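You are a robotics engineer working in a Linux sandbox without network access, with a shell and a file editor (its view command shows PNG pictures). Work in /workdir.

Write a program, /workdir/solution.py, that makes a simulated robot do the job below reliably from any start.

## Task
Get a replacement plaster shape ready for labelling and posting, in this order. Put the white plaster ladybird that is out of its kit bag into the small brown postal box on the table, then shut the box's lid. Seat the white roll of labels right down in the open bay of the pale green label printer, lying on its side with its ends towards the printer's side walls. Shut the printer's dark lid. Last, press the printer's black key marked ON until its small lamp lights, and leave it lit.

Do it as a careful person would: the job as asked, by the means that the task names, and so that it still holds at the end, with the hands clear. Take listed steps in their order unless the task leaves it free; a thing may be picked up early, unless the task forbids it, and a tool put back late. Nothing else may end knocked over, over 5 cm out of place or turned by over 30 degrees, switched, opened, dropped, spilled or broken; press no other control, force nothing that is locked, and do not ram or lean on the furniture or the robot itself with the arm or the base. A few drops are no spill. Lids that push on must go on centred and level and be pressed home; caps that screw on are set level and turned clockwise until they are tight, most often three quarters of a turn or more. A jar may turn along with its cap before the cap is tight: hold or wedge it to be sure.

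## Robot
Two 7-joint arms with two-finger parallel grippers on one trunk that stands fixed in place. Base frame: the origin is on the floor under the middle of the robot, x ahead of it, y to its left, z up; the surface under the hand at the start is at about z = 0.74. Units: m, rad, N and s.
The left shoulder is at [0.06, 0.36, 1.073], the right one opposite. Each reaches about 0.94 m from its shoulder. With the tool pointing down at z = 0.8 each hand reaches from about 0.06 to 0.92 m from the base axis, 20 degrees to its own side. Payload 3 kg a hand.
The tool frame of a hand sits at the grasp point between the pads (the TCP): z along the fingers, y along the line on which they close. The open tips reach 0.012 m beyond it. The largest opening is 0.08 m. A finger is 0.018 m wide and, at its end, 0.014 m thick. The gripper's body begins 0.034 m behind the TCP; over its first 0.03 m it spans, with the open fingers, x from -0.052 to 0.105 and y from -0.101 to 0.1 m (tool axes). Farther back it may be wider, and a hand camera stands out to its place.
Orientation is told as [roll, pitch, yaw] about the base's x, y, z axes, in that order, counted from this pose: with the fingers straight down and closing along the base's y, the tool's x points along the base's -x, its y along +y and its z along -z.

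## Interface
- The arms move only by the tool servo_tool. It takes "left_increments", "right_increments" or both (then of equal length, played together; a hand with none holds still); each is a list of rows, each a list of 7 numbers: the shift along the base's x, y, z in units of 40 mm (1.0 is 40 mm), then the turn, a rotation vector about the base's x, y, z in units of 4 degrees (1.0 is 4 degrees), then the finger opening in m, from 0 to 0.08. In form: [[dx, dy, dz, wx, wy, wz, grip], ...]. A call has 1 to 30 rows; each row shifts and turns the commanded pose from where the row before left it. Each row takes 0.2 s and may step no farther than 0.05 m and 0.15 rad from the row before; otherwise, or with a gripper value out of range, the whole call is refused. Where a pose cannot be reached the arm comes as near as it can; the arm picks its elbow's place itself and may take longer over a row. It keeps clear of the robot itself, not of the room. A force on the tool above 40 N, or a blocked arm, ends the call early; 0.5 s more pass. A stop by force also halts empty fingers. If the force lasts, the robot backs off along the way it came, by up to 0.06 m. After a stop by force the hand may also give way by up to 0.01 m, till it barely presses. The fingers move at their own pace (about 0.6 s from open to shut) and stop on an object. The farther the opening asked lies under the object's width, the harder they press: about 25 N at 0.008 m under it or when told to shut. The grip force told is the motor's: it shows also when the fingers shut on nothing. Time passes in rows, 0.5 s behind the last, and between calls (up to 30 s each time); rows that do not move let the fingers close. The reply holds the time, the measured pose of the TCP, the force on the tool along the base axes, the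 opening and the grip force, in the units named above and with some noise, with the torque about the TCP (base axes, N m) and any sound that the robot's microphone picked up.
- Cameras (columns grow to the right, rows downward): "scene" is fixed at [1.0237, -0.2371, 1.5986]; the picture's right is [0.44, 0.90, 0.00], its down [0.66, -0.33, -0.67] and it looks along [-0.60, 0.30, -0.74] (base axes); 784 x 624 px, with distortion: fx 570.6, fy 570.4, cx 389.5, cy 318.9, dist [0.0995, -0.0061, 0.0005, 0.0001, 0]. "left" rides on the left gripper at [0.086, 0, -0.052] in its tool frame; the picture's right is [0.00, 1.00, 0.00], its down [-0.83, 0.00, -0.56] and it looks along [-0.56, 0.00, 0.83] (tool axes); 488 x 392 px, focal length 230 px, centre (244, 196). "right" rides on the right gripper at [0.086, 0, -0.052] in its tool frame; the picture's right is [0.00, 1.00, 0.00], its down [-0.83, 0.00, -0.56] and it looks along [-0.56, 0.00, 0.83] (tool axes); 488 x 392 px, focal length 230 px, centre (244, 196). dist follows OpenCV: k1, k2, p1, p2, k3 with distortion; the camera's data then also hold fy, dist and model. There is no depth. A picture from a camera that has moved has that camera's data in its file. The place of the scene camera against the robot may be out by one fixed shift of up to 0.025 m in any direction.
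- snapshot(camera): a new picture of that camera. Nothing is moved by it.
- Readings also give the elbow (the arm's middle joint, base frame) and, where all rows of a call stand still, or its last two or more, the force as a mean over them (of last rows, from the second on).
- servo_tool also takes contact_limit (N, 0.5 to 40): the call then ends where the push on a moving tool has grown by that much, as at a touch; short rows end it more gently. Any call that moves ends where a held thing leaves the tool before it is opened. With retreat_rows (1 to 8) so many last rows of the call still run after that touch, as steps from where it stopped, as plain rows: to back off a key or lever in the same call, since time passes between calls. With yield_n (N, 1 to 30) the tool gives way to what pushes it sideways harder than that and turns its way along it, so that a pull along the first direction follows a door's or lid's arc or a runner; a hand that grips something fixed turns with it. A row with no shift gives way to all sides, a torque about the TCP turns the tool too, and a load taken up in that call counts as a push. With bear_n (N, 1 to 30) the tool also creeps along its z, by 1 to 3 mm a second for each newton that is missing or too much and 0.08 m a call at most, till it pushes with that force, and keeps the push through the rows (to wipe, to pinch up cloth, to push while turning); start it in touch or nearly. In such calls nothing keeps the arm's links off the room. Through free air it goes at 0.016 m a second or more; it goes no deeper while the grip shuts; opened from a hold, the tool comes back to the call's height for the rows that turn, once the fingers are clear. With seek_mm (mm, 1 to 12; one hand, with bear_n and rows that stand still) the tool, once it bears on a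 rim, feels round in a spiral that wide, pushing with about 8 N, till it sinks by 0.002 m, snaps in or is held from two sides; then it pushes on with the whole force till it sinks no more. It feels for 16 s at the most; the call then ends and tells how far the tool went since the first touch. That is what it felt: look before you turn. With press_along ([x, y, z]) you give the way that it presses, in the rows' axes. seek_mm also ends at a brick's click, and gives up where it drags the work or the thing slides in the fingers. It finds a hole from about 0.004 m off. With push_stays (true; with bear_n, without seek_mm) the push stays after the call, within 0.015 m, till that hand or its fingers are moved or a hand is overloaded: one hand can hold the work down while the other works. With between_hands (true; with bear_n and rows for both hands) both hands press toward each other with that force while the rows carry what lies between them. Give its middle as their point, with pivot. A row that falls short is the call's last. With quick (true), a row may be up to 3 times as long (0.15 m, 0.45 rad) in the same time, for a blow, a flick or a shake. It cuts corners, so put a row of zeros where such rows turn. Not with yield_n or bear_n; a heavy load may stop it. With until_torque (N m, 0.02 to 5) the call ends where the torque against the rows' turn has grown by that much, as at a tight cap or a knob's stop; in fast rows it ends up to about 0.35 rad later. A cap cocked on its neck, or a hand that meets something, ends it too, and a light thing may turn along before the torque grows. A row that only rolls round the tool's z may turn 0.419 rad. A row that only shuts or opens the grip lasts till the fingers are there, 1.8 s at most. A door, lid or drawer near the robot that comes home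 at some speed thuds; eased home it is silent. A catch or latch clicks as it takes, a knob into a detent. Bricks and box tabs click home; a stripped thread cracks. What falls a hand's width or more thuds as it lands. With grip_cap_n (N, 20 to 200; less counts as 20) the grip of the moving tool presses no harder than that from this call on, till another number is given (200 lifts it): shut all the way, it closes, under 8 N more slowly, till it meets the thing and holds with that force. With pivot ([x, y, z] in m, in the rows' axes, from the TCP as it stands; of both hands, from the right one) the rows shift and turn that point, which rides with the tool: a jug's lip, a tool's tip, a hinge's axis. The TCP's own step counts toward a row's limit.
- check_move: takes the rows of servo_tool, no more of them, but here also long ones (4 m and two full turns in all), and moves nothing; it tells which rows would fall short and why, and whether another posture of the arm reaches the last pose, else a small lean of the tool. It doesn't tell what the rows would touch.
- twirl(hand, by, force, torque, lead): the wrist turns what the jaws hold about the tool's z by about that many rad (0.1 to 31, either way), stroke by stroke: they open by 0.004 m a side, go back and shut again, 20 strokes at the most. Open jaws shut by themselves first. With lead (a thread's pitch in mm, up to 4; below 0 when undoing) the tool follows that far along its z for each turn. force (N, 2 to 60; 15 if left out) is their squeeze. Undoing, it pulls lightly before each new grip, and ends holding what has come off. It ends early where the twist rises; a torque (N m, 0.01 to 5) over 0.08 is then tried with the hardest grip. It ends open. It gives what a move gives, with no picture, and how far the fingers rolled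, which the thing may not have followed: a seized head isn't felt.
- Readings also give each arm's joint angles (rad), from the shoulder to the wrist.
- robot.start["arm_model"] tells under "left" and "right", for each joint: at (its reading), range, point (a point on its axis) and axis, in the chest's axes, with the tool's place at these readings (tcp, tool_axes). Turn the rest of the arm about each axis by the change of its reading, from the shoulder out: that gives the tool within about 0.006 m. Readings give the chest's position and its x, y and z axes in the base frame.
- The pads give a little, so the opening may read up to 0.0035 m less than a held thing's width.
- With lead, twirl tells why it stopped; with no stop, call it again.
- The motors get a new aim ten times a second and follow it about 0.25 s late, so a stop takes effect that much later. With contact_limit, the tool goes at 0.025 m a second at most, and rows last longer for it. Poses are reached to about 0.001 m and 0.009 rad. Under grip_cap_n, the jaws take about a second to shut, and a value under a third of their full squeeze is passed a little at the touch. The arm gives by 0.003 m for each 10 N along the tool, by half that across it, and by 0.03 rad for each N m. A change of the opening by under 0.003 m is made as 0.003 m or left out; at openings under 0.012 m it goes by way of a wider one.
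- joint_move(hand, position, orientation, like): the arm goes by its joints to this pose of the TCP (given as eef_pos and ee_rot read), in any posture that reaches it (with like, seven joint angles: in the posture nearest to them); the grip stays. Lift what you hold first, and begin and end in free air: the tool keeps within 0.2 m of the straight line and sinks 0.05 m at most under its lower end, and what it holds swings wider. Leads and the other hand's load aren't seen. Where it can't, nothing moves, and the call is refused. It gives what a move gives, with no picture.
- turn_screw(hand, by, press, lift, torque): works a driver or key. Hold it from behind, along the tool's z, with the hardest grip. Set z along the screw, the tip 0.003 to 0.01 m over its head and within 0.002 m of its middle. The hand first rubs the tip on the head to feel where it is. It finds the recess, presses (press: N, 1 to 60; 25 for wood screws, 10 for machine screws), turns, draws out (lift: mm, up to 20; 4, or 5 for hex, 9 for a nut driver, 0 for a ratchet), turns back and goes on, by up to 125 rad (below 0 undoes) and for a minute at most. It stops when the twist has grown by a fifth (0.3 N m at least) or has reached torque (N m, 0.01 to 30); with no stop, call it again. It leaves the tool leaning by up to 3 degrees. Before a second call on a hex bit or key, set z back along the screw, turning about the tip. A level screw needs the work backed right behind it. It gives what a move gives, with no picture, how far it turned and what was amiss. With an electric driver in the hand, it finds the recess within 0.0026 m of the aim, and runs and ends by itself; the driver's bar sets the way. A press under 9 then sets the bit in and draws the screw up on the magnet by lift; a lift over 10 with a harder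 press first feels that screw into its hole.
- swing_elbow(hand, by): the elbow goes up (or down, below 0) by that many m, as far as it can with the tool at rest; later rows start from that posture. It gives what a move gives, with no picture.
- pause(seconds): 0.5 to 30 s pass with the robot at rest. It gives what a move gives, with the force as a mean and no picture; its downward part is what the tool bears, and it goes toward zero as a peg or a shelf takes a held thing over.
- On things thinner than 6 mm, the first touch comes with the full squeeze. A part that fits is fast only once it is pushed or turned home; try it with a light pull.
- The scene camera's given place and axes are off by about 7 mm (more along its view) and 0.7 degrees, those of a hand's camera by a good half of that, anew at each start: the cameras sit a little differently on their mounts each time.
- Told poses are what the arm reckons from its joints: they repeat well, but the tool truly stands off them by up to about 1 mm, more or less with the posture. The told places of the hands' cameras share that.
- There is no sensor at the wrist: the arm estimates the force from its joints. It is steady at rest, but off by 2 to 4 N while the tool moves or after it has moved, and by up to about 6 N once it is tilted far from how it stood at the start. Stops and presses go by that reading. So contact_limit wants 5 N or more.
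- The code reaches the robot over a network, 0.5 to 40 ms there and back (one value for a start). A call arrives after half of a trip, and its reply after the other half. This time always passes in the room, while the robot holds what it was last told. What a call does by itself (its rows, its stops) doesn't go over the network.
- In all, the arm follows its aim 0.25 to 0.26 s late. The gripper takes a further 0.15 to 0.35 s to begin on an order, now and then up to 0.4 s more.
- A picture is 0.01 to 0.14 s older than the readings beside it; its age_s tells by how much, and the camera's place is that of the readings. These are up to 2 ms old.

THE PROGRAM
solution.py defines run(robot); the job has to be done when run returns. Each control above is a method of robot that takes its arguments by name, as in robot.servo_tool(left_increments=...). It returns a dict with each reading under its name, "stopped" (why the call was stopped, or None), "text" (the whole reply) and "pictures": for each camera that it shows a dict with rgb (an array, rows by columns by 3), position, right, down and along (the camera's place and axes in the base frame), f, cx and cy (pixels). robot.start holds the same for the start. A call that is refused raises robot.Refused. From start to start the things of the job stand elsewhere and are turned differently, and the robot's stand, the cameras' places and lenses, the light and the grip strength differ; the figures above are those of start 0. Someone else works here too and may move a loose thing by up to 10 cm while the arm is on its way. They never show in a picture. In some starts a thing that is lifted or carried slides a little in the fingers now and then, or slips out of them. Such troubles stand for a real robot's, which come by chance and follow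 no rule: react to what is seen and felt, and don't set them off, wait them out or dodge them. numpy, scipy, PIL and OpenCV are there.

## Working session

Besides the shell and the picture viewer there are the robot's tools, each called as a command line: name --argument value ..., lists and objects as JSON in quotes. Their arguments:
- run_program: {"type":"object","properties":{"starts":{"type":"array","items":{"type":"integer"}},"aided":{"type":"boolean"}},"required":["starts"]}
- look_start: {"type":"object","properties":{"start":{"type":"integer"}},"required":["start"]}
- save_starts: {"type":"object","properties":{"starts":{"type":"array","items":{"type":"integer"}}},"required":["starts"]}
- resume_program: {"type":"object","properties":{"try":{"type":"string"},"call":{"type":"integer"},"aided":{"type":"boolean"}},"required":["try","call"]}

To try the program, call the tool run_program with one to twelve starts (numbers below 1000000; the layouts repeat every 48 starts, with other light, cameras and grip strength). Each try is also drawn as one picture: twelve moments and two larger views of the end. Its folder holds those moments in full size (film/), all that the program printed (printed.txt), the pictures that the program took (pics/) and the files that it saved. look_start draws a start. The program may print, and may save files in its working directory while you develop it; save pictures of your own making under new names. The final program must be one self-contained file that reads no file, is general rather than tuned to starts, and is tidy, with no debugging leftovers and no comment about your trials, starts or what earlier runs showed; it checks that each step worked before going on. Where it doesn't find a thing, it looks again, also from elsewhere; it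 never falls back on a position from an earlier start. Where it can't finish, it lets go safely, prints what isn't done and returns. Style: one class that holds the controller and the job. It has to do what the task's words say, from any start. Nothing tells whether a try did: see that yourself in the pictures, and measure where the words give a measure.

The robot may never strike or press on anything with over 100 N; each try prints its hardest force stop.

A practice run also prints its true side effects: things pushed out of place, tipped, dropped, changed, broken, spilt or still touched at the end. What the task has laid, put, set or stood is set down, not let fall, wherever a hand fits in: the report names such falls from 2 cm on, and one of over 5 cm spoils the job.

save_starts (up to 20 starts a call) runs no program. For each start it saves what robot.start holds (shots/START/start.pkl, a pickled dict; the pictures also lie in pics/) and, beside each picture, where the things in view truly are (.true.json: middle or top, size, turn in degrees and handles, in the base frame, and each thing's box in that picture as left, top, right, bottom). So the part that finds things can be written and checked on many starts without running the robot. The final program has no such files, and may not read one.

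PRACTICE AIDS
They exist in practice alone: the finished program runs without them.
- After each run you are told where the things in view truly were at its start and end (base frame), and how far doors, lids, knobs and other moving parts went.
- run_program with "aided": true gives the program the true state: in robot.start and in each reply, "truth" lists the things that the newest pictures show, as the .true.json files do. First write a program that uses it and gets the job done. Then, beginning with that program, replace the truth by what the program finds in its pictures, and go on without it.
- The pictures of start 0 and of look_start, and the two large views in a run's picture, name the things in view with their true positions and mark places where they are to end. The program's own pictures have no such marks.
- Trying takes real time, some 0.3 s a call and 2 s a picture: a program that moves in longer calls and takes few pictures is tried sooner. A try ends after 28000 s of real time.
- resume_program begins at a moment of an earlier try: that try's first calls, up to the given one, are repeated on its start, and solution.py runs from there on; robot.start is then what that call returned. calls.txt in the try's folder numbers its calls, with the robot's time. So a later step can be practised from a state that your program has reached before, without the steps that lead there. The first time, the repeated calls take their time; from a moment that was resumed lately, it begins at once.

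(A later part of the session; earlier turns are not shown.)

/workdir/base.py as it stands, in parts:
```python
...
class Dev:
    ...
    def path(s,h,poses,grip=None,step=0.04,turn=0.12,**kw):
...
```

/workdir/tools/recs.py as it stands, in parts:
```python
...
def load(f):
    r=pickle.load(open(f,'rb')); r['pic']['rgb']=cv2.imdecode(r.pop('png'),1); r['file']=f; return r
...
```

```bash
cd /workdir; cat part_geo.py; cat tools/routes.py; cat dev.py; cat droptest.py
```

```text
"""Pack the plaster ladybird, load the label printer and switch it on.

The place of a thing on the table is [x, y, yaw].  The pose of a tool is
[x, y, z, yaw, lean_x, lean_y]: fingers down, turned by yaw, then leant by a
level rotation vector.  A solid is a cuboid: (centre, half sizes, axes).
"""
import itertools
from types import SimpleNamespace

import cv2
import numpy as np
from scipy.spatial.transform import Rotation

TABLE = 0.74
UP = np.array([0.0, 0.0, 1.0])
DEG = np.pi / 180

# ---------------------------------------------------------------- the robot
HANDS = ("left", "right")
SHOULDER = {"left": np.array([0.06, 0.36, 1.073]), "right": np.array([0.06, -0.36, 1.073])}
REST = {"left": np.array([0.40, 0.47, 1.12, 0.3, 0, 0]), "right": np.array([0.40, -0.47, 1.12, -0.3, 0, 0])}
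WRIST_TURN = {"left": (-3.40, 1.85), "right": (-1.85, 3.40)}
WRIST_REACH = 0.714
UPPER_ARM, FOREARM, ARM_RADIUS = 0.3266, 0.3928, 0.06
BULGE = {"left": 0.075, "right": -0.075}    # how far the forearm stands out sideways at the wrist
FINGERS_DOWN = np.diag([-1.0, 1.0, -1.0])
OPEN, TIP, PAD = 0.08, 0.012, 0.009
CAMERA_PLACE = np.array([0.086, 0.0, -0.052])
CAMERA_AXES = np.array([[0, 1, 0], [-0.827, 0, -0.562], [-0.562, 0, 0.827]]).T
FREE, LOADED, NEAR, CREEP = 0.04, 0.02, 0.008, 0.001    # metres a row
HOVER = 0.05

# --------------------------------------------------------------- the things
# Box and printer: the origin lies under the middle of the hollow, y points to the hinge.
BOX_FLOOR = 0.004
RIM, BAY_FLOOR = 0.070, 0.012
ON_KEY, GO_KEY, LAMP = np.array([[-0.03, -0.055, 0.072], [0.03, -0.055, 0.072], [0, -0.055, 0.0705]])
KEY_RADIUS = 0.009
ROLL_LENGTH, ROLL_RADIUS = 0.064, 0.0235
ROLL_DEPTH = TIP + ROLL_RADIUS - 0.007    # from the TCP to the roll's axis, held by the edge of its ends
LADYBIRD_RADIUS = 0.0183
VIEW_POINTS = {"box": [0, 0.01, 0.045], "printer": [0, -0.03, RIM], "roll": [0, 0, 0.047], "ladybird": [0, 0, 0.013]}
VIEW_HEIGHTS = {"box": 0.27, "printer": 0.22, "roll": 0.2, "ladybird": 0.2}
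# Of each hollow: how far off its middle a thing lies inside, its floor, the height from which the hand goes in,
# between which heights over the planned one the hand must land, and the opening with which it lets go.
HOLLOWS = {
    "box": SimpleNamespace(size=(0.07, 0.06), floor=BOX_FLOOR, hover=0.065, landing=(-0.0055, 0.015), opening=0.05),
    "printer": SimpleNamespace(size=(0.025, 0.02), floor=BAY_FLOOR, hover=0.06, landing=(-0.0035, 0.004),
                               opening=0.074),
}
LIDS = {
    "box": SimpleNamespace(hinge=np.array([0, 0.0675, 0.047]), length=0.137, face=0.001, open=130 * DEG,
                           push_radius=0.118, push_sides=(0.0, -0.025, 0.025)),
    "printer": SimpleNamespace(hinge=np.array([0, 0.039, 0.072]), length=0.072, face=0.003, open=110 * DEG,
                               push_radius=0.056, push_sides=(-0.037, 0.037)),
}


# ----------------------------------------------------------------- geometry
def rotation(vector):
    return cv2.Rodrigues(np.array(vector, float))[0]


def turn(yaw):
    c, s = np.cos(yaw), np.sin(yaw)
    return np.array([[c, -s, 0], [s, c, 0], [0, 0, 1]])


def wrap(angle, period=2 * np.pi):
    return (angle + period / 2) % period - period / 2


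def unit(vectors):
    return vectors / np.maximum(np.linalg.norm(vectors, axis=-1, keepdims=True), 1e-9)


def degrees(*angles):
    """The angles, given in degrees, and their negatives."""
    return np.unique([*angles, *(-a for a in angles)]) * DEG


def origin_of(place):
    return np.array([place[0], place[1], TABLE])


def on_table(place, points):
    """Points of a thing's own frame in the base frame."""
    return np.asarray(points) @ turn(place[2]).T + origin_of(place)


def place_change(kind, old, new):
    """About how far the parts of a thing move from one place to another."""
    swing = wrap(new[2] - old[2], np.pi if kind == "roll" else 2 * np.pi) * (kind != "ladybird")
    return np.linalg.norm([*(new[:2] - old[:2]), 0.04 * swing])


def tool_axes(pose):
    return rotation([pose[4], pose[5], 0]) @ turn(pose[3]) @ FINGERS_DOWN


def tool_pose(position, axes, near_yaw=0.0):
    z = axes[:, 2]
    lean = unit(np.array([z[1], -z[0], 0])) * np.arccos(np.clip(-z[2], -1, 1))
    level = rotation(-lean) @ axes @ FINGERS_DOWN
    yaw = near_yaw + wrap(np.arctan2(level[1, 0], level[0, 0]) - near_yaw)
    return np.array([*position, yaw, lean[0], lean[1]])


def nodded(yaw, nod, cant=0.0):
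    """Tool axes leant about the closing line (nod > 0 lifts the camera), then about the level line across it."""
    return turn(yaw) @ rotation([cant, 0, 0]) @ rotation([0, nod, 0]) @ FINGERS_DOWN


def shifted(pose, shift):
    return pose + np.array([*shift, 0, 0, 0])


def raised(pose, height):
    return shifted(pose, height * UP)


def backed(pose, distance):
    return shifted(pose, -distance * tool_axes(pose)[:, 2])


def between(poses, step, turn_step):
    """Poses along the straight lines through the given ones, without the first."""
    out = []
    for a, b in zip(poses, poses[1:]):
        swing = abs(b[3] - a[3]) + np.linalg.norm(b[4:] - a[4:])
        count = max(1, int(np.ceil(max(np.linalg.norm(b[:3] - a[:3]) / step, swing / turn_step))))
        out += [a + (b - a) * k / count for k in range(1, count + 1)]
    return out


def cuboid(x0, x1, y0, y1, z0, z1):
    low, high = np.array([x0, y0, z0]), np.array([x1, y1, z1])
    return (low + high) / 2, np.abs(high - low) / 2, np.eye(3)


def placed(solids, axes, origin):
    return [(axes @ centre + origin, half, axes @ own) for centre, half, own in solids]


def surface(solids, spacing):
    """Points on the faces of the solids, their corners included."""
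    out = []
    for centre, half, axes in solids:
        lines = [np.linspace(-h, h, int(np.ceil(2 * h / spacing)) + 1) for h in half]
        grid = np.stack(np.meshgrid(*lines), -1).reshape(-1, 3)
        out.append(grid[(np.abs(grid) > half - 1e-9).any(1)] @ axes.T + centre)
    return np.vstack(out)


def gap_to(points, solids):
    """The least distance of each point from the solids."""
    gaps = [np.linalg.norm(np.maximum(np.abs((points - centre) @ axes) - half, 0), axis=1)
            for centre, half, axes in solids]
    return np.min(gaps, axis=0)


def gap_to_line(points, a, b):
    along = np.clip((points - a) @ (b - a) / ((b - a) @ (b - a)), 0, 1)
    return np.linalg.norm(points - a - along[:, None] * (b - a), axis=1)


def hidden(points, eye, solids, margin):
    """Which points the solids, grown by margin, hide from the eye."""
    covered = np.zeros(len(points), bool)
    for centre, half, axes in solids:
        start, way = (eye - centre) @ axes, (points - eye) @ axes
        size = np.maximum(half + margin, 1e-5)
        way = np.where(np.abs(way) < 1e-9, 1e-9, way)
        a, b = (-size - start) / way, (size - start) / way
        enter, leave = np.minimum(a, b).max(1), np.maximum(a, b).min(1)
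        covered |= (enter < leave) & (leave > 0) & (enter < 1)
    return covered


def rings(radii, levels, count=24):
    """Level ellipses with the given pairs of half axes."""
    t = np.linspace(0, 2 * np.pi, count, endpoint=False)
    return np.vstack([np.c_[a * np.cos(t), b * np.sin(t), np.full(count, z)] for (a, b), z in zip(radii, levels)])


# ------------------------------------------------------------------- shapes
PALM = [cuboid(-0.022, 0.022, -0.104, 0.104, -0.060, -0.034), cuboid(-0.033, 0.033, -0.107, 0.107, -0.110, -0.060),
        cuboid(-0.053, -0.020, -0.016, 0.016, -0.082, -0.034), cuboid(0.068, 0.108, -0.018, 0.018, -0.080, -0.035),
        cuboid(0.030, 0.075, -0.008, 0.008, -0.098, -0.060), cuboid(-0.040, 0.040, -0.096, 0.096, -0.150, -0.105),
        cuboid(-0.045, 0.045, -0.045, 0.045, -0.280, -0.100)]
PALM_CORNERS = surface(PALM, 1.0)


def fingers(opening):
    parts = [(PAD, 0.0, 0.014, -0.007, TIP), (0.0105, 0.006, 0.021, -0.018, -0.007),
             (0.0105, 0.0, 0.027, -0.036, -0.018)]
    return [cuboid(-x, x, side * (opening / 2 + y0), side * (opening / 2 + y1), z0, z1)
            for x, y0, y1, z0, z1 in parts for side in (-1, 1)]


def lid_axes(angle):
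    """Columns: along the hinge, from the free edge to the hinge, out of the outer face."""
    return rotation([-angle, 0, 0])


def lid_solids(kind, angle):
    lid = LIDS[kind]
    if kind == "box":
        parts = [cuboid(-0.08, 0.08, -lid.length, 0, -0.001, lid.face),
                 cuboid(-0.075, 0.075, -0.131, -0.129, -0.019, 0)]
    else:
        parts = [cuboid(-0.052, 0.052, -lid.length, 0, 0, lid.face),
                 cuboid(-0.02, 0.02, -0.072, -0.064, lid.face, 0.009)]
    return placed(parts, lid_axes(angle), lid.hinge)


BODIES = {
    "box": [cuboid(-0.08, 0.08, -0.0675, 0.0675, 0, BOX_FLOOR),
            cuboid(-0.08, 0.08, -0.0675, -0.065, 0, 0.045), cuboid(-0.08, 0.08, 0.065, 0.0675, 0, 0.045),
            cuboid(-0.08, -0.0775, -0.0675, 0.0675, 0, 0.045), cuboid(0.0775, 0.08, -0.0675, 0.0675, 0, 0.045)],
    "printer": [cuboid(-0.052, 0.052, -0.073, 0.04, 0, BAY_FLOOR), cuboid(-0.052, 0.052, -0.073, -0.033, 0, RIM),
                cuboid(-0.052, -0.044, -0.033, 0.04, 0, RIM), cuboid(0.044, 0.052, -0.033, 0.04, 0, RIM),
                cuboid(-0.052, 0.052, 0.033, 0.04, 0, RIM), cuboid(-0.022, 0.022, -0.123, -0.073, 0, 0.022)],
}
ROLL_HULL = (rings([(ROLL_RADIUS, ROLL_RADIUS)] * 5, np.linspace(-0.5, 0.5, 5) * ROLL_LENGTH, 32)[:, [2, 0, 1]]
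             + ROLL_RADIUS * UP)
HULLS = {
    "roll": ROLL_HULL,
    "ladybird": rings(np.outer([1, 0.98, 0.84, 0.5], [LADYBIRD_RADIUS] * 2), [0, 0.005, 0.010, 0.013]),
}


def solids_of(kind, place, lid=None):
    """Where the parts of the box or the printer are; without the lid if no angle is given for it."""
    parts = BODIES[kind] + ([] if lid is None else lid_solids(kind, lid))
    return placed(parts, turn(place[2]), origin_of(place))


def arm_shape(hand, pose):
    """Wrist centre, elbow (taken as up), the wrist's distance from the shoulder and the last joint's turn."""
    axes = tool_axes(pose)
    z, ahead = axes[:, 2], -axes[:, 0]
    foot = pose[:3] - 0.207 * z
    forearm = unit(foot - SHOULDER[hand])
    for _ in range(2):
        out = unit(forearm - (forearm @ z) * z)
        wrist = foot - 0.088 * out
        reach = np.linalg.norm(wrist - SHOULDER[hand])
        line = unit(wrist - SHOULDER[hand])
        along = (reach ** 2 + UPPER_ARM ** 2 - FOREARM ** 2) / (2 * reach)
        rise = np.sqrt(max(UPPER_ARM ** 2 - along ** 2, 0))
        elbow = SHOULDER[hand] + along * line + rise * unit(UP - line[2] * line)
        forearm = unit(wrist - elbow)
    plain = pose[3] - np.arctan2(line[1], line[0])
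    twist = plain + wrap(np.arctan2(-np.cross(out, ahead) @ z, out @ ahead) - plain)
    return wrist, elbow, reach, twist


def clearance(hand, pose, solids, points):
    """The least gap between the points and the arm with these solids on its tool."""
    if not len(points):
        return np.inf
    axes = tool_axes(pose)
    wrist, elbow, _, _ = arm_shape(hand, pose)
    foot = pose[:3] - 0.207 * axes[:, 2]
    bulge = wrist + BULGE[hand] * unit(np.cross(axes[:, 2], foot - wrist))
    links = ((foot, wrist), (wrist, elbow), (bulge, elbow))
    gap = min(gap_to_line(points, a, b).min() for a, b in links) - ARM_RADIUS
    near = points[np.linalg.norm(points - pose[:3], axis=1) < 0.24]
    return min(gap, gap_to((near - pose[:3]) @ axes, solids).min()) if len(near) else gap


def with_turns(hand, position, axes):
    """The poses with these axes that the last joint can take: none, one or two."""
    bearing = position - SHOULDER[hand]
    pose = tool_pose(position, axes, np.arctan2(bearing[1], bearing[0]))
    twist = arm_shape(hand, pose)[3]
    low, high = WRIST_TURN[hand]
    return [pose + [0, 0, 0, k, 0, 0] for k in (0, -2 * np.pi, 2 * np.pi) if low < twist + k < high]


def cheapest(options, extra_cost):
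    """The option whose cost plus extra_cost (costly to work out, inf if ruled out) is least, or None."""
    best = None
    for option in sorted(options, key=lambda o: o.cost):
        if best is not None and option.cost >= best.total:
            break
        option.total = option.cost + extra_cost(option)
        if option.total < (np.inf if best is None else best.total):
            best = option
    return best

"""Routes of the roll (or ladybird) at true places with logged free spots."""
import sys,pickle,time,glob; sys.path[:0]=['/workdir','/workdir/tools']
from plantest import *; from recs import sheet,label
SP={}
for d in sorted(glob.glob('runs/0*')):
    fs=sorted(glob.glob(d+'/p[0-9]*.pkl'))
    if len(fs)>6 and int(d[5:8])>=12: SP[int(d.split('start')[1])%48]=fs[6]
def do(a):
    s,kind=a
    j=mk(s); j.free_spots=pickle.load(open(SP[s],'rb'))['spots']
    if kind=='roll':
        del j.places['ladybird']; j.lids['box']=0
        ways=[w for w in (j.plan_into_bay(h) for h in HANDS) if w]; hands=[w.hand for w in ways if w.total<min(x.total for x in ways)+3]
        plan=lambda: j.plan_grasp('roll',j.roll_end_grasps(hands)); g=plan()
        if not g:
            g=j.plan_grasp('roll',j.roll_moving_grasps()); j.places['roll']=j.plan_roll_stand(g,plan).place; g=plan()
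    else: g=j.plan_grasp('ladybird',j.ladybird_grasps())
    if not g: return None
    j.held=g; j.active=g.hand; g.kind=kind
    points=(on_table(j.places[kind],HULLS[kind])-g.pose[:3])@tool_axes(g.pose)
    g.solid,g.hang=cuboid(*np.c_[points.min(0),points.max(0)].ravel()),points[:,2].max()
    goal=raised(j.plan_into_bay(g.hand).pose,HOLLOWS['printer'].hover) if kind=='roll' else raised(j.plan_into_box().pose,HOLLOWS['box'].hover)
    j.pose=lambda h: raised(g.pose,.015)
    t=time.process_time(); r=j.plan_route(g.hand,goal,g); t=time.process_time()-t
    path=between([j.pose(0),*r],LOADED,.09); C=np.array([q[:3]+tool_axes(q)@g.solid[0] for q in path])
    over=(gap_to(C*[1,1,0]+(TABLE+.005)*UP,j.solids('printer',False))<.03)&(np.linalg.norm(C[:,:2]-j.places['printer'][:2],axis=1)>.012)
    im=np.zeros((240,240,3),np.uint8); px=lambda p:(int(120-p[1]*300),int(300-p[0]*300))
    for p in j.free_spots: cv2.circle(im,px(p),4,(70,70,70),-1)
    for p in j.obstacles(): cv2.circle(im,px(p),0,(0,160,0) if p[2]<TABLE+.075 else (0,255,255),-1)
    for c,o in zip(C,over): cv2.circle(im,px(c),1,(0,0,255) if o else (255,255,255),-1)
    return label(im,'%d %s h%.2f o%d/%d %.1fs'%(s,g.hand[0],C[:,2].max()-TABLE,over.sum(),len(C),t)),over.sum(),len(C),C[:,2].max()-TABLE,t
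if __name__=='__main__':
    with mp.Pool(2) as p: R=[r for r in p.map(do,[(s,sys.argv[1]) for s in sorted(SP)],1) if r]
    sheet([r[0] for r in R],8,1); print(len(R),np.mean([r[1:] for r in R],0),np.max([r[1:] for r in R],0))
"""Development wrapper: logs pictures, sightings and stops. Truth (if given) is only used for the log."""
import sys,pickle,time,os; sys.path[:0]=['/workdir','/workdir/tools']
from job import *; import job
from layouts import places
def table(tr):
    T={}
    for t in (tr.get('things',tr) if isinstance(tr,dict) else tr or []): T.setdefault(t['name']+('_site' if t['name']=='postal box' and 'top' in t else ''),t)
    return T
import builtins
np.set_printoptions(suppress=True,precision=3,linewidth=200)
def _print(*a):
    t=' '.join(('%.4f'%x if isinstance(x,float) else str(x)) for x in a); open('log.txt','a').write(t+'\n')
    if not t.startswith(('Done','touch','.')): builtins.print(t)
print=job.print=_print
def chain(depth=2):
    c=[]; f=sys._getframe(depth)
    while f and f.f_code.co_name!='work':
        if f.f_code.co_name[0]!='<' and f.f_code.co_filename.endswith('job.py'): c.append(f.f_code.co_name)
        f=f.f_back
    return c
class Logged(Job):
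    n=0; known={}
    inject=0; rng=np.random.default_rng()
    def play(s,hand,rows,**o):
        c=chain()
        if s.inject and s.held and 'carry' in c and s.rng.random()<.6 and not getattr(s,'slip_'+s.held.kind,0)>=s.inject:
            setattr(s,'slip_'+s.held.kind,getattr(s,'slip_'+s.held.kind,0)+1)
            k=s.rng.integers(1,len(rows)+1); super().play(hand,rows[:k]); w=s.width(hand)
            super().play(hand,[[0]*6+[min(OPEN,w+.008)]]); super().play(hand,[[0]*7]); print('  INJECT',s.held.kind,k,len(rows),s.pose(hand)[:3]); return 'left'
        r=super().play(hand,rows,**o)
        if s.held: print('.held',s.held.kind,s.width(hand),r)
        if r and not ('contact_limit' in o and 'as much as was asked' in r and 'touch' in c): print('  STOP t%.0f'%s.reading['time'],c[1:3],r[:110],np.round(s.pose(hand),3),s.width(hand))
        return r
    def travel(s,hand,goal):
        r=super().travel(hand,goal)
        if not r: print('  travel short t%.0f'%s.reading['time'],chain()[:2],hand,np.round(goal,3),np.round(s.pose(hand)-goal,3),s.reading[hand+'_joint angles'])
        return r
    def look(s,hand):
        o=s.robot.snapshot(camera=hand); d=dict(o['pictures'][hand]); T=table(o.get('truth')); s.known={**s.known,**T}
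        p=s.develop(hand,d); p.n=s.n; p.T=T; s.n+=1
        p.rec=dict(pic={k:v for k,v in d.items() if k!='rgb'},png=cv2.imencode('.png',np.array(d['rgb']))[1],camera=hand,truth=T,known=s.known,chain=chain(),kinds=[],found={},
                 places=dict(s.places),lids=dict(s.lids),read={k:v for k,v in s.reading.items() if k.startswith(('left','right','time'))},held=s.held is not None,grip=dict(s.grip),eye=p.eye,axes=p.axes,blockers=p.blockers,spots=s.free_spots)
        pickle.dump(p.rec,open('p%03d.pkl'%p.n,'wb'))
        return p
    def find(s,kind,p,near=None):
        r=super().find(kind,p,near); t=places(p.T).get(kind); c=chain()
        p.rec['kinds'].append(kind); p.rec['found'][kind]=r and (r.place,r.score); p.rec.setdefault('before',{})[kind]=dict(s.places); pickle.dump(p.rec,open('p%03d.pkl'%p.n,'wb'))
        e=place_change(kind,t,r.place) if r and t is not None else 0; mv=place_change(kind,near,r.place) if r and near is not None else 0
        loud=near is not None and (e>.006 or mv>.012 or not r and c[0]!='has_moved')
        print('  find' if loud else '.find','p%d t%.0f'%(p.n,s.reading['time']),kind,'/'.join(c[:3]),'%.2f'%r.score if r else None,r.place if r else '','err %.1f moved %.0f'%(e*1000,mv*1000))
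        return r
    def inspect(s,kind):
        try: return super().inspect(kind)
        finally:
            t=s.known.get({'roll':'label roll','ladybird':'plaster ladybird'}.get(kind))
            if t and (kind=='ladybird' and t['tilt']>5 or t['centre'][2]>{'roll':.778,'ladybird':.752}[kind]): print('  ODD',kind,t['centre'],t['yaw'],t['tilt'])
    def gauge_lid(s,kind,p):
        a=s.lids[kind]; super().gauge_lid(kind,p)
        if a!=s.lids[kind]: print('  lid p%d'%p.n,kind,a/DEG,'->',s.lids[kind]/DEG)
    def survey(s,shift=0.):
        if s.overview: print('  survey again',shift,chain()[:3])
        super().survey(shift)
    def move_roll(s,*a): print('  move_roll',s.places['roll']); super().move_roll(*a)
    def touch(s,hand,pose,beyond,force):
        h=super().touch(hand,pose,beyond,force); print('touch t%.0f'%s.reading['time'],chain()[:1],h,s.reading.get('heard')); return h
    def drag(s,kind,*a): print('  drag',kind,s.places[kind]); super().drag(kind,*a); print('  dragged',s.places[kind])
    def plan_route(s,hand,goal,load):
        t=time.process_time(); r=super().plan_route(hand,goal,load)
        if load: print('.route',load.kind,'%.1fs'%(time.process_time()-t),[np.round(p[:3],3).tolist() for p in r])
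        return r
from dev import *
import dev
class Drop(Logged):
    def work(s):
        s.find_things(); del s.places['ladybird']; rng=np.random.default_rng()
        for trial in range(5):
            ways=[w for w in (s.plan_into_bay(h) for h in HANDS) if w]; hands=[w.hand for w in ways if w.total<min(o.total for o in ways)+3]
            plan=lambda: s.plan_grasp('roll',s.roll_end_grasps(hands))
            if not s.pick('roll',plan):
                s.move_roll(plan); s.inspect('roll')
                if not s.pick('roll',plan): return
            g=s.held; hand=g.hand; goal=s.plan_into_bay(hand); start=s.pose(hand)
            path=between([start,*s.plan_route(hand,raised(goal.pose,.06),g)],LOADED,.09); P=s.places['printer']
            def rel(q): return (q[:3]+ROLL_DEPTH*tool_axes(q)[:,2]-origin_of(P))@turn(P[2])
            L=np.array([rel(q) for q in path]); over=(abs(L[:,0])<.08)&(L[:,1]>-.095)&(L[:,1]<.085); ok=np.flatnonzero(over&~((abs(L[:,0])<.01)&(abs(L[:,1])<.012)))
            k=rng.choice(ok); s.play(hand,s.rows(hand,[start,*path[:k+1]])); s.set_grip(hand,.074); s.held=None
            s.move(hand,[raised(s.pose(hand),.08)]); s.places['roll']=np.array([*s.pose(hand)[:2],0]); 
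            v=s.plan_view(on_table(P,[0,-.02,.07]),.27); s.use(v.hand,OPEN); s.travel(v.hand,v.pose); p=s.look(v.hand); t=s.known['label roll']
            o=(np.array(t['centre'])-origin_of(P))@turn(P[2])
            dev._print('DROP p%d %d/%d rows at'%(p.n,len(ok),len(path)),L[k],'yaw %.0f ->'%(wrap(path[k][3]-P[2]+np.pi/2,np.pi)/DEG),o,'yaw %.0f'%(wrap(t['yaw']*DEG-P[2],np.pi)/DEG),'label roll' in p.T)
            if abs(t['centre'][2]-.764)>.002: return
            s.inspect('roll')
```

```bash
cd /workdir; cat tools/plantest.py | head -40; cat > /tmp/sp.py <<'E'
import sys,pickle,glob; sys.path[:0]=['/workdir','/workdir/tools']
import numpy as np
SP={}
for d in sorted(glob.glob('runs/0*')):
    fs=sorted(glob.glob(d+'/p[0-9]*.pkl'))
    if len(fs)>6 and int(d[5:8])>=12: SP[int(d.split('start')[1])%48]=fs[6]
for s in sorted(SP):
    r=pickle.load(open(SP[s],'rb')); print(s,SP[s],len(r.get('spots',[])),r['chain'][:3])
E
python3 /tmp/sp.py
```

```text
"""All plans at the true places of the 48 layouts."""
import sys,pickle,time; sys.path[:0]=['/workdir','/workdir/tools']
from data import *; import multiprocessing as mp
def mk(s):
    j=Job(SimpleNamespace(start=pickle.load(open(f'shots/{s}/start.pkl','rb')))); j.places=places(things(s)); return j
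def f(o): return '%s%4.1f'%(o.hand[0],o.total) if o else ' NONE'
def do(s):
    j=mk(s); o=['%2d'%s]; t=time.time()
    g=j.plan_grasp('ladybird',j.ladybird_grasps()); o+=['lb',f(g)]
    if g: j.held=g; j.active=g.hand; o+=['box',f(j.plan_into_box())]; j.held=None
    else: o+=['mv',f(j.plan_grasp('roll',j.roll_moving_grasps()))]
    del j.places['ladybird']; o+=['lid',f(j.plan_lid('box'))]; j.lids['box']=0
    ways=[j.plan_into_bay(h) for h in HANDS]; o+=['bay',*map(f,ways)]; ways=[w for w in ways if w]
    hands=[w.hand for w in ways if w.total<min(x.total for x in ways)+3]
    g=j.plan_grasp('roll',j.roll_end_grasps(hands)); o+=['roll',f(g), '     ' if g else f(j.plan_grasp('roll',j.roll_moving_grasps()))]
    del j.places['roll']; o+=['plid',f(j.plan_lid('printer'))]; j.lids['printer']=0; o+=['key',f(j.plan_key()),'%.0fs'%(time.time()-t)]
    return ' '.join(o)
if __name__=='__main__':
    with mp.Pool(2) as p: print('\n'.join(p.map(do,[int(a) for a in sys.argv[1:]] or range(48),1)))
0 runs/024_start0/p006.pkl 242 ['watch', 'inspect', 'find_things']
1 runs/024_start1/p006.pkl 202 ['watch', 'inspect', 'find_things']
2 runs/019_start50/p006.pkl 183 ['watch', 'inspect', 'find_things']
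3 runs/024_start3/p006.pkl 225 ['watch', 'inspect', 'find_things']
4 runs/024_start4/p006.pkl 188 ['watch', 'inspect', 'find_things']
5 runs/019_start53/p006.pkl 206 ['watch', 'inspect', 'find_things']
6 runs/024_start6/p006.pkl 213 ['watch', 'inspect', 'find_things']
7 runs/019_start55/p006.pkl 178 ['watch', 'inspect', 'find_things']
8 runs/019_start56/p006.pkl 128 ['watch', 'inspect', 'find_things']
9 runs/024_start9/p006.pkl 200 ['watch', 'inspect', 'find_things']
11 runs/012_start59/p006.pkl 0 ['survey', 'search', 'find_things']
12 runs/024_start12/p006.pkl 181 ['watch', 'inspect', 'find_things']
13 runs/024_start13/p006.pkl 101 ['watch', 'inspect', 'find_things']
14 runs/012_start62/p006.pkl 237 ['watch', 'inspect', 'find_things']
15 runs/024_start15/p006.pkl 220 ['watch', 'inspect', 'find_things']
16 runs/024_start16/p006.pkl 160 ['watch', 'inspect', 'find_things']
17 runs/012_start65/p006.pkl 229 ['watch', 'inspect', 'find_things']
18 runs/012_start66/p006.pkl 170 ['watch', 'inspect', 'find_things']
19 runs/012_start67/p006.pkl 59 ['watch', 'inspect', 'find_things']
20 runs/012_start68/p006.pkl 128 ['watch', 'inspect', 'find_things']
21 runs/012_start69/p006.pkl 253 ['watch', 'inspect', 'find_things']
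22 runs/012_start70/p006.pkl 152 ['watch', 'inspect', 'find_things']
23 runs/019_start71/p006.pkl 0 ['survey', 'search', 'find_things']
24 runs/012_start72/p006.pkl 171 ['watch', 'inspect', 'find_things']
25 runs/020_start73/p006.pkl 146 ['watch', 'inspect', 'find_things']
26 runs/020_start74/p006.pkl 165 ['watch', 'inspect', 'find_things']
27 runs/020_start75/p006.pkl 229 ['watch', 'inspect', 'find_things']
28 runs/020_start76/p006.pkl 193 ['watch', 'inspect', 'find_things']
29 runs/020_start77/p006.pkl 177 ['watch', 'inspect', 'find_things']
30 runs/020_start78/p006.pkl 192 ['watch', 'inspect', 'find_things']
31 runs/020_start79/p006.pkl 167 ['watch', 'inspect', 'find_things']
32 runs/020_start80/p006.pkl 186 ['watch', 'inspect', 'find_things']
33 runs/022_start81/p006.pkl 131 ['watch', 'inspect', 'find_things']
34 runs/019_start82/p006.pkl 155 ['watch', 'inspect', 'find_things']
35 runs/022_start83/p006.pkl 228 ['watch', 'inspect', 'find_things']
36 runs/022_start84/p006.pkl 159 ['watch', 'inspect', 'find_things']
37 runs/022_start85/p006.pkl 148 ['watch', 'inspect', 'find_things']
38 runs/022_start86/p006.pkl 136 ['watch', 'inspect', 'find_things']
39 runs/022_start87/p006.pkl 216 ['watch', 'inspect', 'find_things']
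40 runs/022_start88/p006.pkl 176 ['watch', 'inspect', 'find_things']
42 runs/022_start90/p006.pkl 187 ['watch', 'inspect', 'find_things']
43 runs/022_start91/p006.pkl 183 ['watch', 'inspect', 'find_things']
44 runs/022_start92/p006.pkl 172 ['watch', 'inspect', 'find_things']
45 runs/022_start93/p006.pkl 207 ['watch', 'inspect', 'find_things']
46 runs/022_start94/p006.pkl 202 ['watch', 'inspect', 'find_things']
```

```bash
cd /workdir; cat part_vis.py
```

```text
# ------------------------------------------------------------------- vision
# A set of edges has one row for each sample: its point, its direction, and +1 or -1
# if the picture is brighter or darker on its left (0 if either may be).
EDGE_CONTRAST = 0.022
CELL = 0.003
COLOUR_AXES = np.array([[1 / 3, 1 / 3, 1 / 3], [0.7, 0, -0.7], [-0.6, 1.2, -0.6]], np.float32)


def edges_along(corners, brighter=0, spacing=0.005, closed=False):
    corners = np.array([*corners, corners[0]] if closed else corners, float)
    lengths = np.r_[0, np.cumsum(np.linalg.norm(np.diff(corners, axis=0), axis=1))]
    count = max(2, round(lengths[-1] / spacing))
    marks = (np.arange(count) + 0.5) / count * lengths[-1]
    piece = np.searchsorted(lengths, marks) - 1
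    way = unit(corners[piece + 1] - corners[piece])
    return np.c_[corners[piece] + way * (marks - lengths[piece])[:, None], way, np.full(count, brighter)]


def oblong(x0, x1, y0, y1, z, brighter=0, spacing=0.006, rounded=0.002):
    corners = np.array([[x0, y0, z], [x1, y0, z], [x1, y1, z], [x0, y1, z]], float)
    sides = [(a, b, rounded * unit(b - a)) for a, b in zip(corners, np.roll(corners, -1, 0))]
    return np.vstack([edges_along([a + cut, b - cut], brighter, spacing) for a, b, cut in sides])


def circle(centre, radius, brighter, spacing=0.002):
    return edges_along(centre + rings([(radius, radius)], [0], 96), brighter, spacing, closed=True)


def level_grid(half_width, y0, y1, z):
    return np.array(list(itertools.product(np.linspace(-half_width, half_width, 5), np.linspace(y0, y1, 5), [z])))


def moved(edges, axes, origin):
    return np.c_[edges[:, :3] @ axes.T + origin, edges[:, 3:6] @ axes.T, edges[:, 6]]


def pad_edges():
    """The outline of the black pads of the open fingers, in the axes of the hand's camera."""
    lines = [[(PAD, 0.0415, 0.0083), (PAD, 0.047, 0.0083)], [(PAD, 0.0485, 0.007), (PAD, 0.0485, -0.005)],
             [(0.007, 0.048, -0.006), (-0.006, 0.048, -0.006)], [(-PAD, 0.0465, -0.006), (-PAD, 0.041, -0.006)],
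             [(-PAD, 0.0398, -0.005), (-PAD, 0.0398, -0.001)]]
    right = np.vstack([edges_along(line, 1, 0.0007) for line in lines])
    edges = np.vstack([right, right * [1, -1, 1, 1, -1, 1, -1]])
    return moved(edges, CAMERA_AXES.T, -CAMERA_PLACE @ CAMERA_AXES)


PANEL = level_grid(0.016, -0.067, -0.039, RIM)
RIM_EDGES = {
    "box": oblong(-0.0785, 0.0785, -0.066, 0.066, 0.045),
    "printer": np.vstack([circle(ON_KEY, KEY_RADIUS, -1), circle(GO_KEY, KEY_RADIUS, -1),
                          oblong(-0.044, 0.044, -0.033, 0.032, RIM, -1),
                          oblong(-0.0515, 0.0515, -0.0725, 0.0395, RIM, 0, 0.008, 0.005)]),
}
BODY_EDGES = {
    "box": np.vstack([RIM_EDGES["box"], oblong(-0.0795, 0.0795, -0.067, 0.067, 0.002, 0, 0.012)]),
    "printer": np.vstack([RIM_EDGES["printer"], edges_along(
        [(-0.021, -0.078, 0.022), (-0.021, -0.123, 0.022), (0.021, -0.123, 0.022), (0.021, -0.078, 0.022)], 0, 0.007)]),
}
LID_EDGES = {
    "box": edges_along([(-0.0795, -0.01, 0), (-0.0795, -0.136, 0), (0.0795, -0.136, 0), (0.0795, -0.01, 0)], 0, 0.008),
    "printer": edges_along([(-0.051, -0.005, 0.0025), (-0.051, -0.072, 0.0025), (0.051, -0.072, 0.0025),
                            (0.051, -0.005, 0.0025)], 0, 0.006),
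}
# At first a thing is looked for by its outline in a level plane, in each turn in which that differs.
PLANES = {"box": 0.045, "printer": RIM, "roll": ROLL_RADIUS, "ladybird": 0.005}
TURNS = {"box": np.arange(0, 180, 5) * DEG, "printer": np.arange(0, 360, 6) * DEG,
         "roll": np.arange(0, 180, 10) * DEG, "ladybird": np.zeros(1)}
GUESSES = {"box": 4, "printer": 4, "roll": 16, "ladybird": 16}
SEEN, SURE = 0.5, 0.75    # scores of a sighting
LIT = -0.2    # the least glow of the lit lamp
TILE = 0.12
TILES = list(itertools.product((0.39, 0.62, 0.85), (-0.46, -0.23, 0, 0.23, 0.46)))


def slopes(image):
    return [cv2.Sobel(image, -1, dx, 1 - dx, scale=1 / 8) for dx in (1, 0)]


def picture_of(rgb, lens, eye, axes, blockers=()):
    """A picture with its camera's data.  Its shades are the logarithms of brightness, redness and greenness."""
    shades = cv2.GaussianBlur(np.log(np.asarray(rgb, np.float32) + 12) @ COLOUR_AXES.T, (0, 0), 0.7)
    return SimpleNamespace(lens=lens, eye=eye, axes=axes, blockers=blockers, shades=shades, slopes=slopes(shades))


def project(picture, points):
    local = (points - picture.eye) @ picture.axes
    return local[..., :2] / np.maximum(local[..., 2:], 0.01) * picture.lens[0] + picture.lens[1:]


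def pixels_per_metre(picture, edges):
    return picture.lens[0] / np.linalg.norm(edges[:, :3] - picture.eye, axis=1)


def shows(picture, points, solids=()):
    """Which points lie in the picture and are hidden neither by the hand nor by the solids."""
    pixels = project(picture, points)
    shown = ((pixels > 3) & (pixels < np.array(picture.shades.shape[1::-1]) - 4)).all(1)
    for parts, margin in ((picture.blockers, 0.002), (solids, -0.0016)):
        shown[shown] = ~hidden(points[shown], picture.eye, parts, margin)
    return shown


def sample(image, pixels):
    grid = pixels.reshape(-1, pixels.shape[-2], 2).astype(np.float32)
    values = cv2.remap(image, grid, None, cv2.INTER_LINEAR, borderMode=cv2.BORDER_REPLICATE)
    return values.reshape(*pixels.shape[:-1], -1)


def shades_at(picture, points, solids=()):
    """The shades of those of the points that the picture shows."""
    return sample(picture.shades, project(picture, points))[shows(picture, points, solids)]


def trace(picture, edges):
    """The edges' pixels and the directions to their left."""
    pixels = project(picture, edges[:, :3])
    way = unit(project(picture, edges[:, :3] + 1e-4 * edges[:, 3:6]) - pixels)
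    return pixels, way[:, ::-1] * [1, -1]


def contrast(picture, pixels, left, brighter):
    """How steeply the picture changes across the edges, at pixels of the shape (any, edges, 2)."""
    dx, dy = (sample(slope, pixels) for slope in picture.slopes)
    across, along = dx * left[:, :1] + dy * left[:, 1:], dx * left[:, 1:] - dy * left[:, :1]
    across[..., 0] *= np.where(across[..., 0] * brighter < 0, 0.25, 1)
    return np.maximum(np.linalg.norm(across, axis=-1) - np.linalg.norm(along, axis=-1), 0)


def support(picture, edges, solids=()):
    """From 0 to 1, how clearly the picture shows the edges at just their places; those out of sight count a little."""
    count, edges = len(edges), edges[shows(picture, edges[:, :3], solids)]
    if not len(edges):
        return 0.0
    pixels, left = trace(picture, edges)
    steps = np.arange(-4, 5)[:, None] * np.maximum(0.0009 * pixels_per_metre(picture, edges), 1)
    steep = contrast(picture, pixels + steps[..., None] * left, left, edges[:, 6])
    peak = np.maximum(steep[3:6].max(0) - 0.5 * np.maximum(steep[0], steep[-1]), 0)
    return np.sum(peak ** 2 / (peak ** 2 + (EDGE_CONTRAST / 2) ** 2)) / (0.8 * len(edges) + 0.2 * count)


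def fit(picture, model, values, spreads, ranges):
    """Adjust the values until the model's edges lie on the picture's, looking for these within each range in turn.

    model(values) picks the edges in view and returns the function that places them by the values.
    """
    values = start = np.array(values, float)
    for reach in ranges:
        place = model(values)
        edges = place(values)
        if len(edges) < 10:
            break
        pixels, left = trace(picture, edges)
        scale = np.maximum(reach * pixels_per_metre(picture, edges), 2)
        steps = np.linspace(-1, 1, 33)[:, None]
        steep = contrast(picture, pixels + (steps * scale)[..., None] * left, left, edges[:, 6])
        best = steps[np.argmax(np.sqrt(steep) * (1 - 0.5 * steps ** 2), 0), 0]
        weights = steep ** 4 * (np.abs(steps - best) * scale < 1.2) + 1e-30
        offsets = (weights * steps).sum(0) / weights.sum(0) * scale
        clear = steep.max(0) ** 2 / (steep.max(0) ** 2 + EDGE_CONTRAST ** 2)
        rates = np.stack([((project(picture, place(values + nudge)[:, :3]) - pixels) * left).sum(1) * 1000
                          for nudge in np.diag(spreads) / 1000], 1)
        change = np.zeros(len(values))
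        for _ in range(4):
            weighted = rates.T * clear / (1 + ((offsets - rates @ change) / (0.35 * scale)) ** 2)
            change = np.linalg.solve(weighted @ rates + np.eye(len(values)),
                                     weighted @ offsets + (start - values) / spreads)
        values = values + change * spreads
    return values


def mount_of(rgb, lens):
    """How a hand's camera really sits, from where it shows the pads: shift and turn in its own axes."""
    picture, pads = picture_of(rgb, lens, np.zeros(3), np.eye(3)), pad_edges()
    line = np.arange(-0.011, 0.0111, 0.001)
    shifts = np.stack(np.meshgrid(line, line, np.arange(-0.016, 0.0161, 0.002)), -1).reshape(-1, 1, 3)
    steep = contrast(picture, project(picture, pads[:, :3] + shifts), trace(picture, pads)[1], pads[:, 6])
    shift = shifts[np.argmax(np.sqrt(steep).sum(1)), 0]
    return fit(picture, lambda _: lambda v: moved(pads, rotation(v[3:]), v[:3]), [*shift, 0, 0, 0],
               [0.004, 0.004, 0.006, 0.002, 0.002, 0.004], (0.0015, 0.001, 0.001))


def from_above(picture, centre, size, height, solids=()):
    """The picture laid onto a level square: its points, their shades and which of them it shows."""
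    line = np.arange(-round(size / CELL), round(size / CELL) + 1) * CELL
    points = np.stack(np.meshgrid(centre[0] + line, centre[1] + line, [TABLE + height]), -1)[:, :, 0]
    shown = shows(picture, points.reshape(-1, 3), solids).reshape(points.shape[:2])
    blur = 0.35 * CELL * picture.lens[0] / (picture.eye[2] - TABLE - height)
    return points, sample(cv2.GaussianBlur(picture.shades, (0, 0), blur), project(picture, points)), shown


def silhouette(picture, kind, place, floor=0.0):
    """The outline that the roll or the ladybird has for this camera, in the thing's own frame."""
    hull = HULLS[kind] + floor * UP
    pixels = project(picture, on_table(place, hull)).astype(np.float32)
    return edges_along(hull[cv2.convexHull(pixels, clockwise=True, returnPoints=False)[:, 0]], 1, 0.0025, closed=True)


def outline_in_plane(picture, kind, place):
    """A thing's outline as the camera sees it against its plane: places about its middle, directions, signs."""
    edges = RIM_EDGES[kind] if kind in RIM_EDGES else silhouette(picture, kind, place)
    rays = [on_table(place, edges[:, :3] + step * edges[:, 3:6]) - picture.eye for step in (0, 1e-4)]
    a, b = (ray[:, :2] * (TABLE + PLANES[kind] - picture.eye[2]) / ray[:, 2:] for ray in rays)
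    return np.c_[a + picture.eye[:2] - place[:2], unit(b - a), edges[:, 6]]


def likely_places(picture, kind, centre, solids):
    """The places on a tile of the table at which the picture matches the thing's outline: rows of match, x, y, yaw."""
    outlines = [outline_in_plane(picture, kind, [*centre, yaw]) for yaw in TURNS[kind]]
    rim = int(min(max(np.abs(outline[:, :2]).max() for outline in outlines), 0.12) / CELL) + 1
    points, shades, shown = from_above(picture, centre, TILE + rim * CELL, PLANES[kind], solids)
    if shown[rim:-rim, rim:-rim].mean() < 0.05:
        return np.zeros((0, 4))
    dx, dy = slopes(shades)
    gain = shown / ((dx ** 2 + dy ** 2).sum(-1) + EDGE_CONTRAST ** 2)
    layers = np.dstack([(dx ** 2 - dy ** 2).sum(-1) * gain, 2 * (dx * dy).sum(-1) * gain,
                        dx[..., 0] * np.sqrt(gain), dy[..., 0] * np.sqrt(gain)]).astype(np.float32)
    matches = []
    for x, y, u, v, brighter in (outline.T for outline in outlines):
        template = np.zeros((2 * rim + 1, 2 * rim + 1, 4), np.float32)
        cells = tuple(np.rint(np.array([y, x]) / CELL).clip(-rim, rim).astype(int) + rim)
        np.add.at(template, cells, np.c_[v * v - u * u, -2 * u * v, -0.6 * v * brighter, 0.6 * u * brighter] / len(x))
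        matches.append(cv2.matchTemplate(layers, template, cv2.TM_CCORR))
    best, turns = np.max(matches, 0), TURNS[kind][np.argmax(matches, 0)]
    peaks = (best == cv2.dilate(best, np.ones((7, 7)))) & (best > 0.1)
    return np.dstack([best, points[rim:-rim, rim:-rim, :2], turns])[peaks]


def lid_edges(kind, angle):
    return moved(LID_EDGES[kind], lid_axes(angle), LIDS[kind].hinge)


def own_edges(picture, kind, place, lid, floor):
    """The thing's edges that it does not itself hide from the camera, in its own frame."""
    if kind in HULLS:
        return silhouette(picture, kind, place, floor)
    edges = np.vstack([BODY_EDGES[kind], lid_edges(kind, lid)])
    return edges[~hidden(on_table(place, edges[:, :3]), picture.eye, solids_of(kind, place, lid), -0.0016)]


def ramp(value, bad, good):
    return np.clip(np.nan_to_num((value - bad) / (good - bad)), 0, 1)


def looks(picture, points, solids):
    """The middle shades at the points in view, and the share of them that lie on sharp edges."""
    pixels = project(picture, points[shows(picture, points, solids)])
    if len(pixels) < 5:
        return np.full(4, np.nan)
    steep = np.sqrt(sum((sample(slope, pixels) ** 2).sum(-1) for slope in picture.slopes))
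    return np.r_[np.median(sample(picture.shades, pixels), 0), np.mean(steep > 2.5 * EDGE_CONTRAST)]


def likeness(picture, kind, place, edges, solids):
    """From 0 to 1, how well the colours at a place suit the thing."""
    if kind == "box":
        _, red, _, _ = looks(picture, on_table(place, level_grid(0.065, -0.055, 0.055, 0.045)), solids)
        return ramp(red, 0.12, 0.25)
    if kind == "printer":
        _, red, green, _ = looks(picture, on_table(place, PANEL), solids)
        return ramp(red, 0.35, 0.2) * ramp(green, -0.02, 0.03)
    outline = edges[:, :3]
    middle = outline.mean(0)
    light, red, green, busy = looks(picture, np.vstack([middle + (outline - middle) * k for k in (0.25, 0.5, 0.75)]),
                                    solids)
    outward = unit((outline - middle) * [1, 1, 0])
    around = looks(picture, np.vstack([outline + outward * k for k in (0.008, 0.014, 0.02)]), solids)
    white = ramp(abs(red - 0.04), 0.32, 0.16) * ramp(abs(green - 0.025), 0.1, 0.04)
    if kind == "roll":
        return white * ramp(busy, 0.6, 0.28) * ramp(light - around[0], -0.9, 0.05)
    return white * ramp(around[3], 0.4, 0.08) * ramp(light - around[0], -0.3, 0.05)


def sighting_of(picture, kind, place, lid, floor, solids):
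    """Fit a thing to the picture from a guess at its place, and judge the fit from 0 to 1."""
    def model(guess):
        edges = own_edges(picture, kind, guess, lid, floor)
        edges = edges[shows(picture, on_table(guess, edges[:, :3]), solids)]
        return lambda values: moved(edges, turn(values[2]), origin_of(values))

    place = fit(picture, model, place, [0.01, 0.01, 1e-3 if kind == "ladybird" else 0.15], (0.007, 0.004, 0.002, 0.002))
    edges = moved(own_edges(picture, kind, place, lid, floor), turn(place[2]), origin_of(place))
    score = support(picture, edges, solids) * likeness(picture, kind, place, edges, solids)
    return SimpleNamespace(place=place, score=score)


def lid_support(picture, kind, place, angle, solids):
    """From 0 to 1, how clearly the picture shows the lid standing open at this angle."""
    lid, solids = LIDS[kind], solids + solids_of(kind, place)
    edges, shut = (moved(lid_edges(kind, a), turn(place[2]), origin_of(place)) for a in (angle, 0))
    pixels, left = trace(picture, edges)
    hinge, hinge_left = trace(picture, moved(np.array([[*lid.hinge, 1, 0, 0, 0]]), turn(place[2]), origin_of(place)))
    apart = ((np.abs(((pixels - project(picture, shut[:, :3])) * left).sum(1)) > 4)
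             & (np.abs((pixels - hinge) @ hinge_left[0]) > 5))
    edges = edges[apart & shows(picture, edges[:, :3], solids)]
    face = level_grid(LID_EDGES[kind][:, 0].max() - 0.005, 0.008 - lid.length, -0.015, lid.face)
    light, red, _ = shades_at(picture, on_table(place, face @ lid_axes(angle).T + lid.hinge), solids).T
    if kind == "box":
        suits = ramp(red, 0.12, 0.25)
    else:
        suits = ramp(looks(picture, on_table(place, PANEL), ())[0] - light, 0.1, 0.35)
    return support(picture, edges) * len(edges) / (len(edges) + 4) * ramp(suits.sum() / max(len(suits), 1), 0.3, 0.8)


def lamp_glow(picture, place):
    """How much brighter than the panel the printer's lamp is; not a number if it is out of sight."""
    spot = on_table(place, LAMP + rings([(0.0004, 0.0004), (0.0012, 0.0012)], [0, 0], 6))
    around = on_table(place, LAMP + rings([(0.008, 0.008)], [0]))
    return looks(picture, spot, ())[0] - looks(picture, around, ())[0]


def bare_spots(pictures, marks, solids):
    """Places with bare table all round them.  The table is the plain stretch that lies about the marks."""
    bare = False
    for picture in pictures:
        points, shades, shown = from_above(picture, np.mean(TILES, 0), 0.45, 0.0, solids)
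        steep = np.sqrt(sum((slope ** 2).sum(-1) for slope in slopes(cv2.medianBlur(shades, 3))))
        plain = cv2.erode((shown & (steep < 1.5 * EDGE_CONTRAST)).astype(np.uint8), np.ones((3, 3)))
        count, stretches = cv2.connectedComponents(plain, connectivity=4)
        distance = np.min([np.linalg.norm(points[..., :2] - mark, axis=-1) for mark in marks], 0)
        votes = np.bincount(stretches[(distance < 0.08) & (plain > 0)], minlength=count)
        bare = bare | (distance < 0.045) | (stretches == np.argmax(votes)) & (votes.max() > 200)
    bare = cv2.morphologyEx(bare.astype(np.uint8), cv2.MORPH_CLOSE, np.ones((3, 3)))
    room = cv2.distanceTransform(np.pad(bare, 1), cv2.DIST_L2, 5)[1:-1, 1:-1] * CELL
    return points[::8, ::8, :2][room[::8, ::8] > 0.05]
```

```bash
cd /workdir; cp part_job.py /tmp/part_job_v1.py; cp part_geo.py /tmp/part_geo_v1.py; cp part_vis.py /tmp/part_vis_v1.py; mkdir -p v1 && cp part_*.py v1/
sed -i "s/SP\[int(d.split('start')\[1\])%48\]=fs\[6\]/SP[int(d.split('start')[1])%48]=fs[-1]/" tools/routes.py
export OMP_NUM_THREADS=1 OPENBLAS_NUM_THREADS=1; time python3 tools/routes.py roll
```

```text
45 [11.111 31.689  0.136  0.317] [25.    56.     0.195  0.908]
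real	0m27.362s
user	0m51.987s
sys	0m0.220s
```

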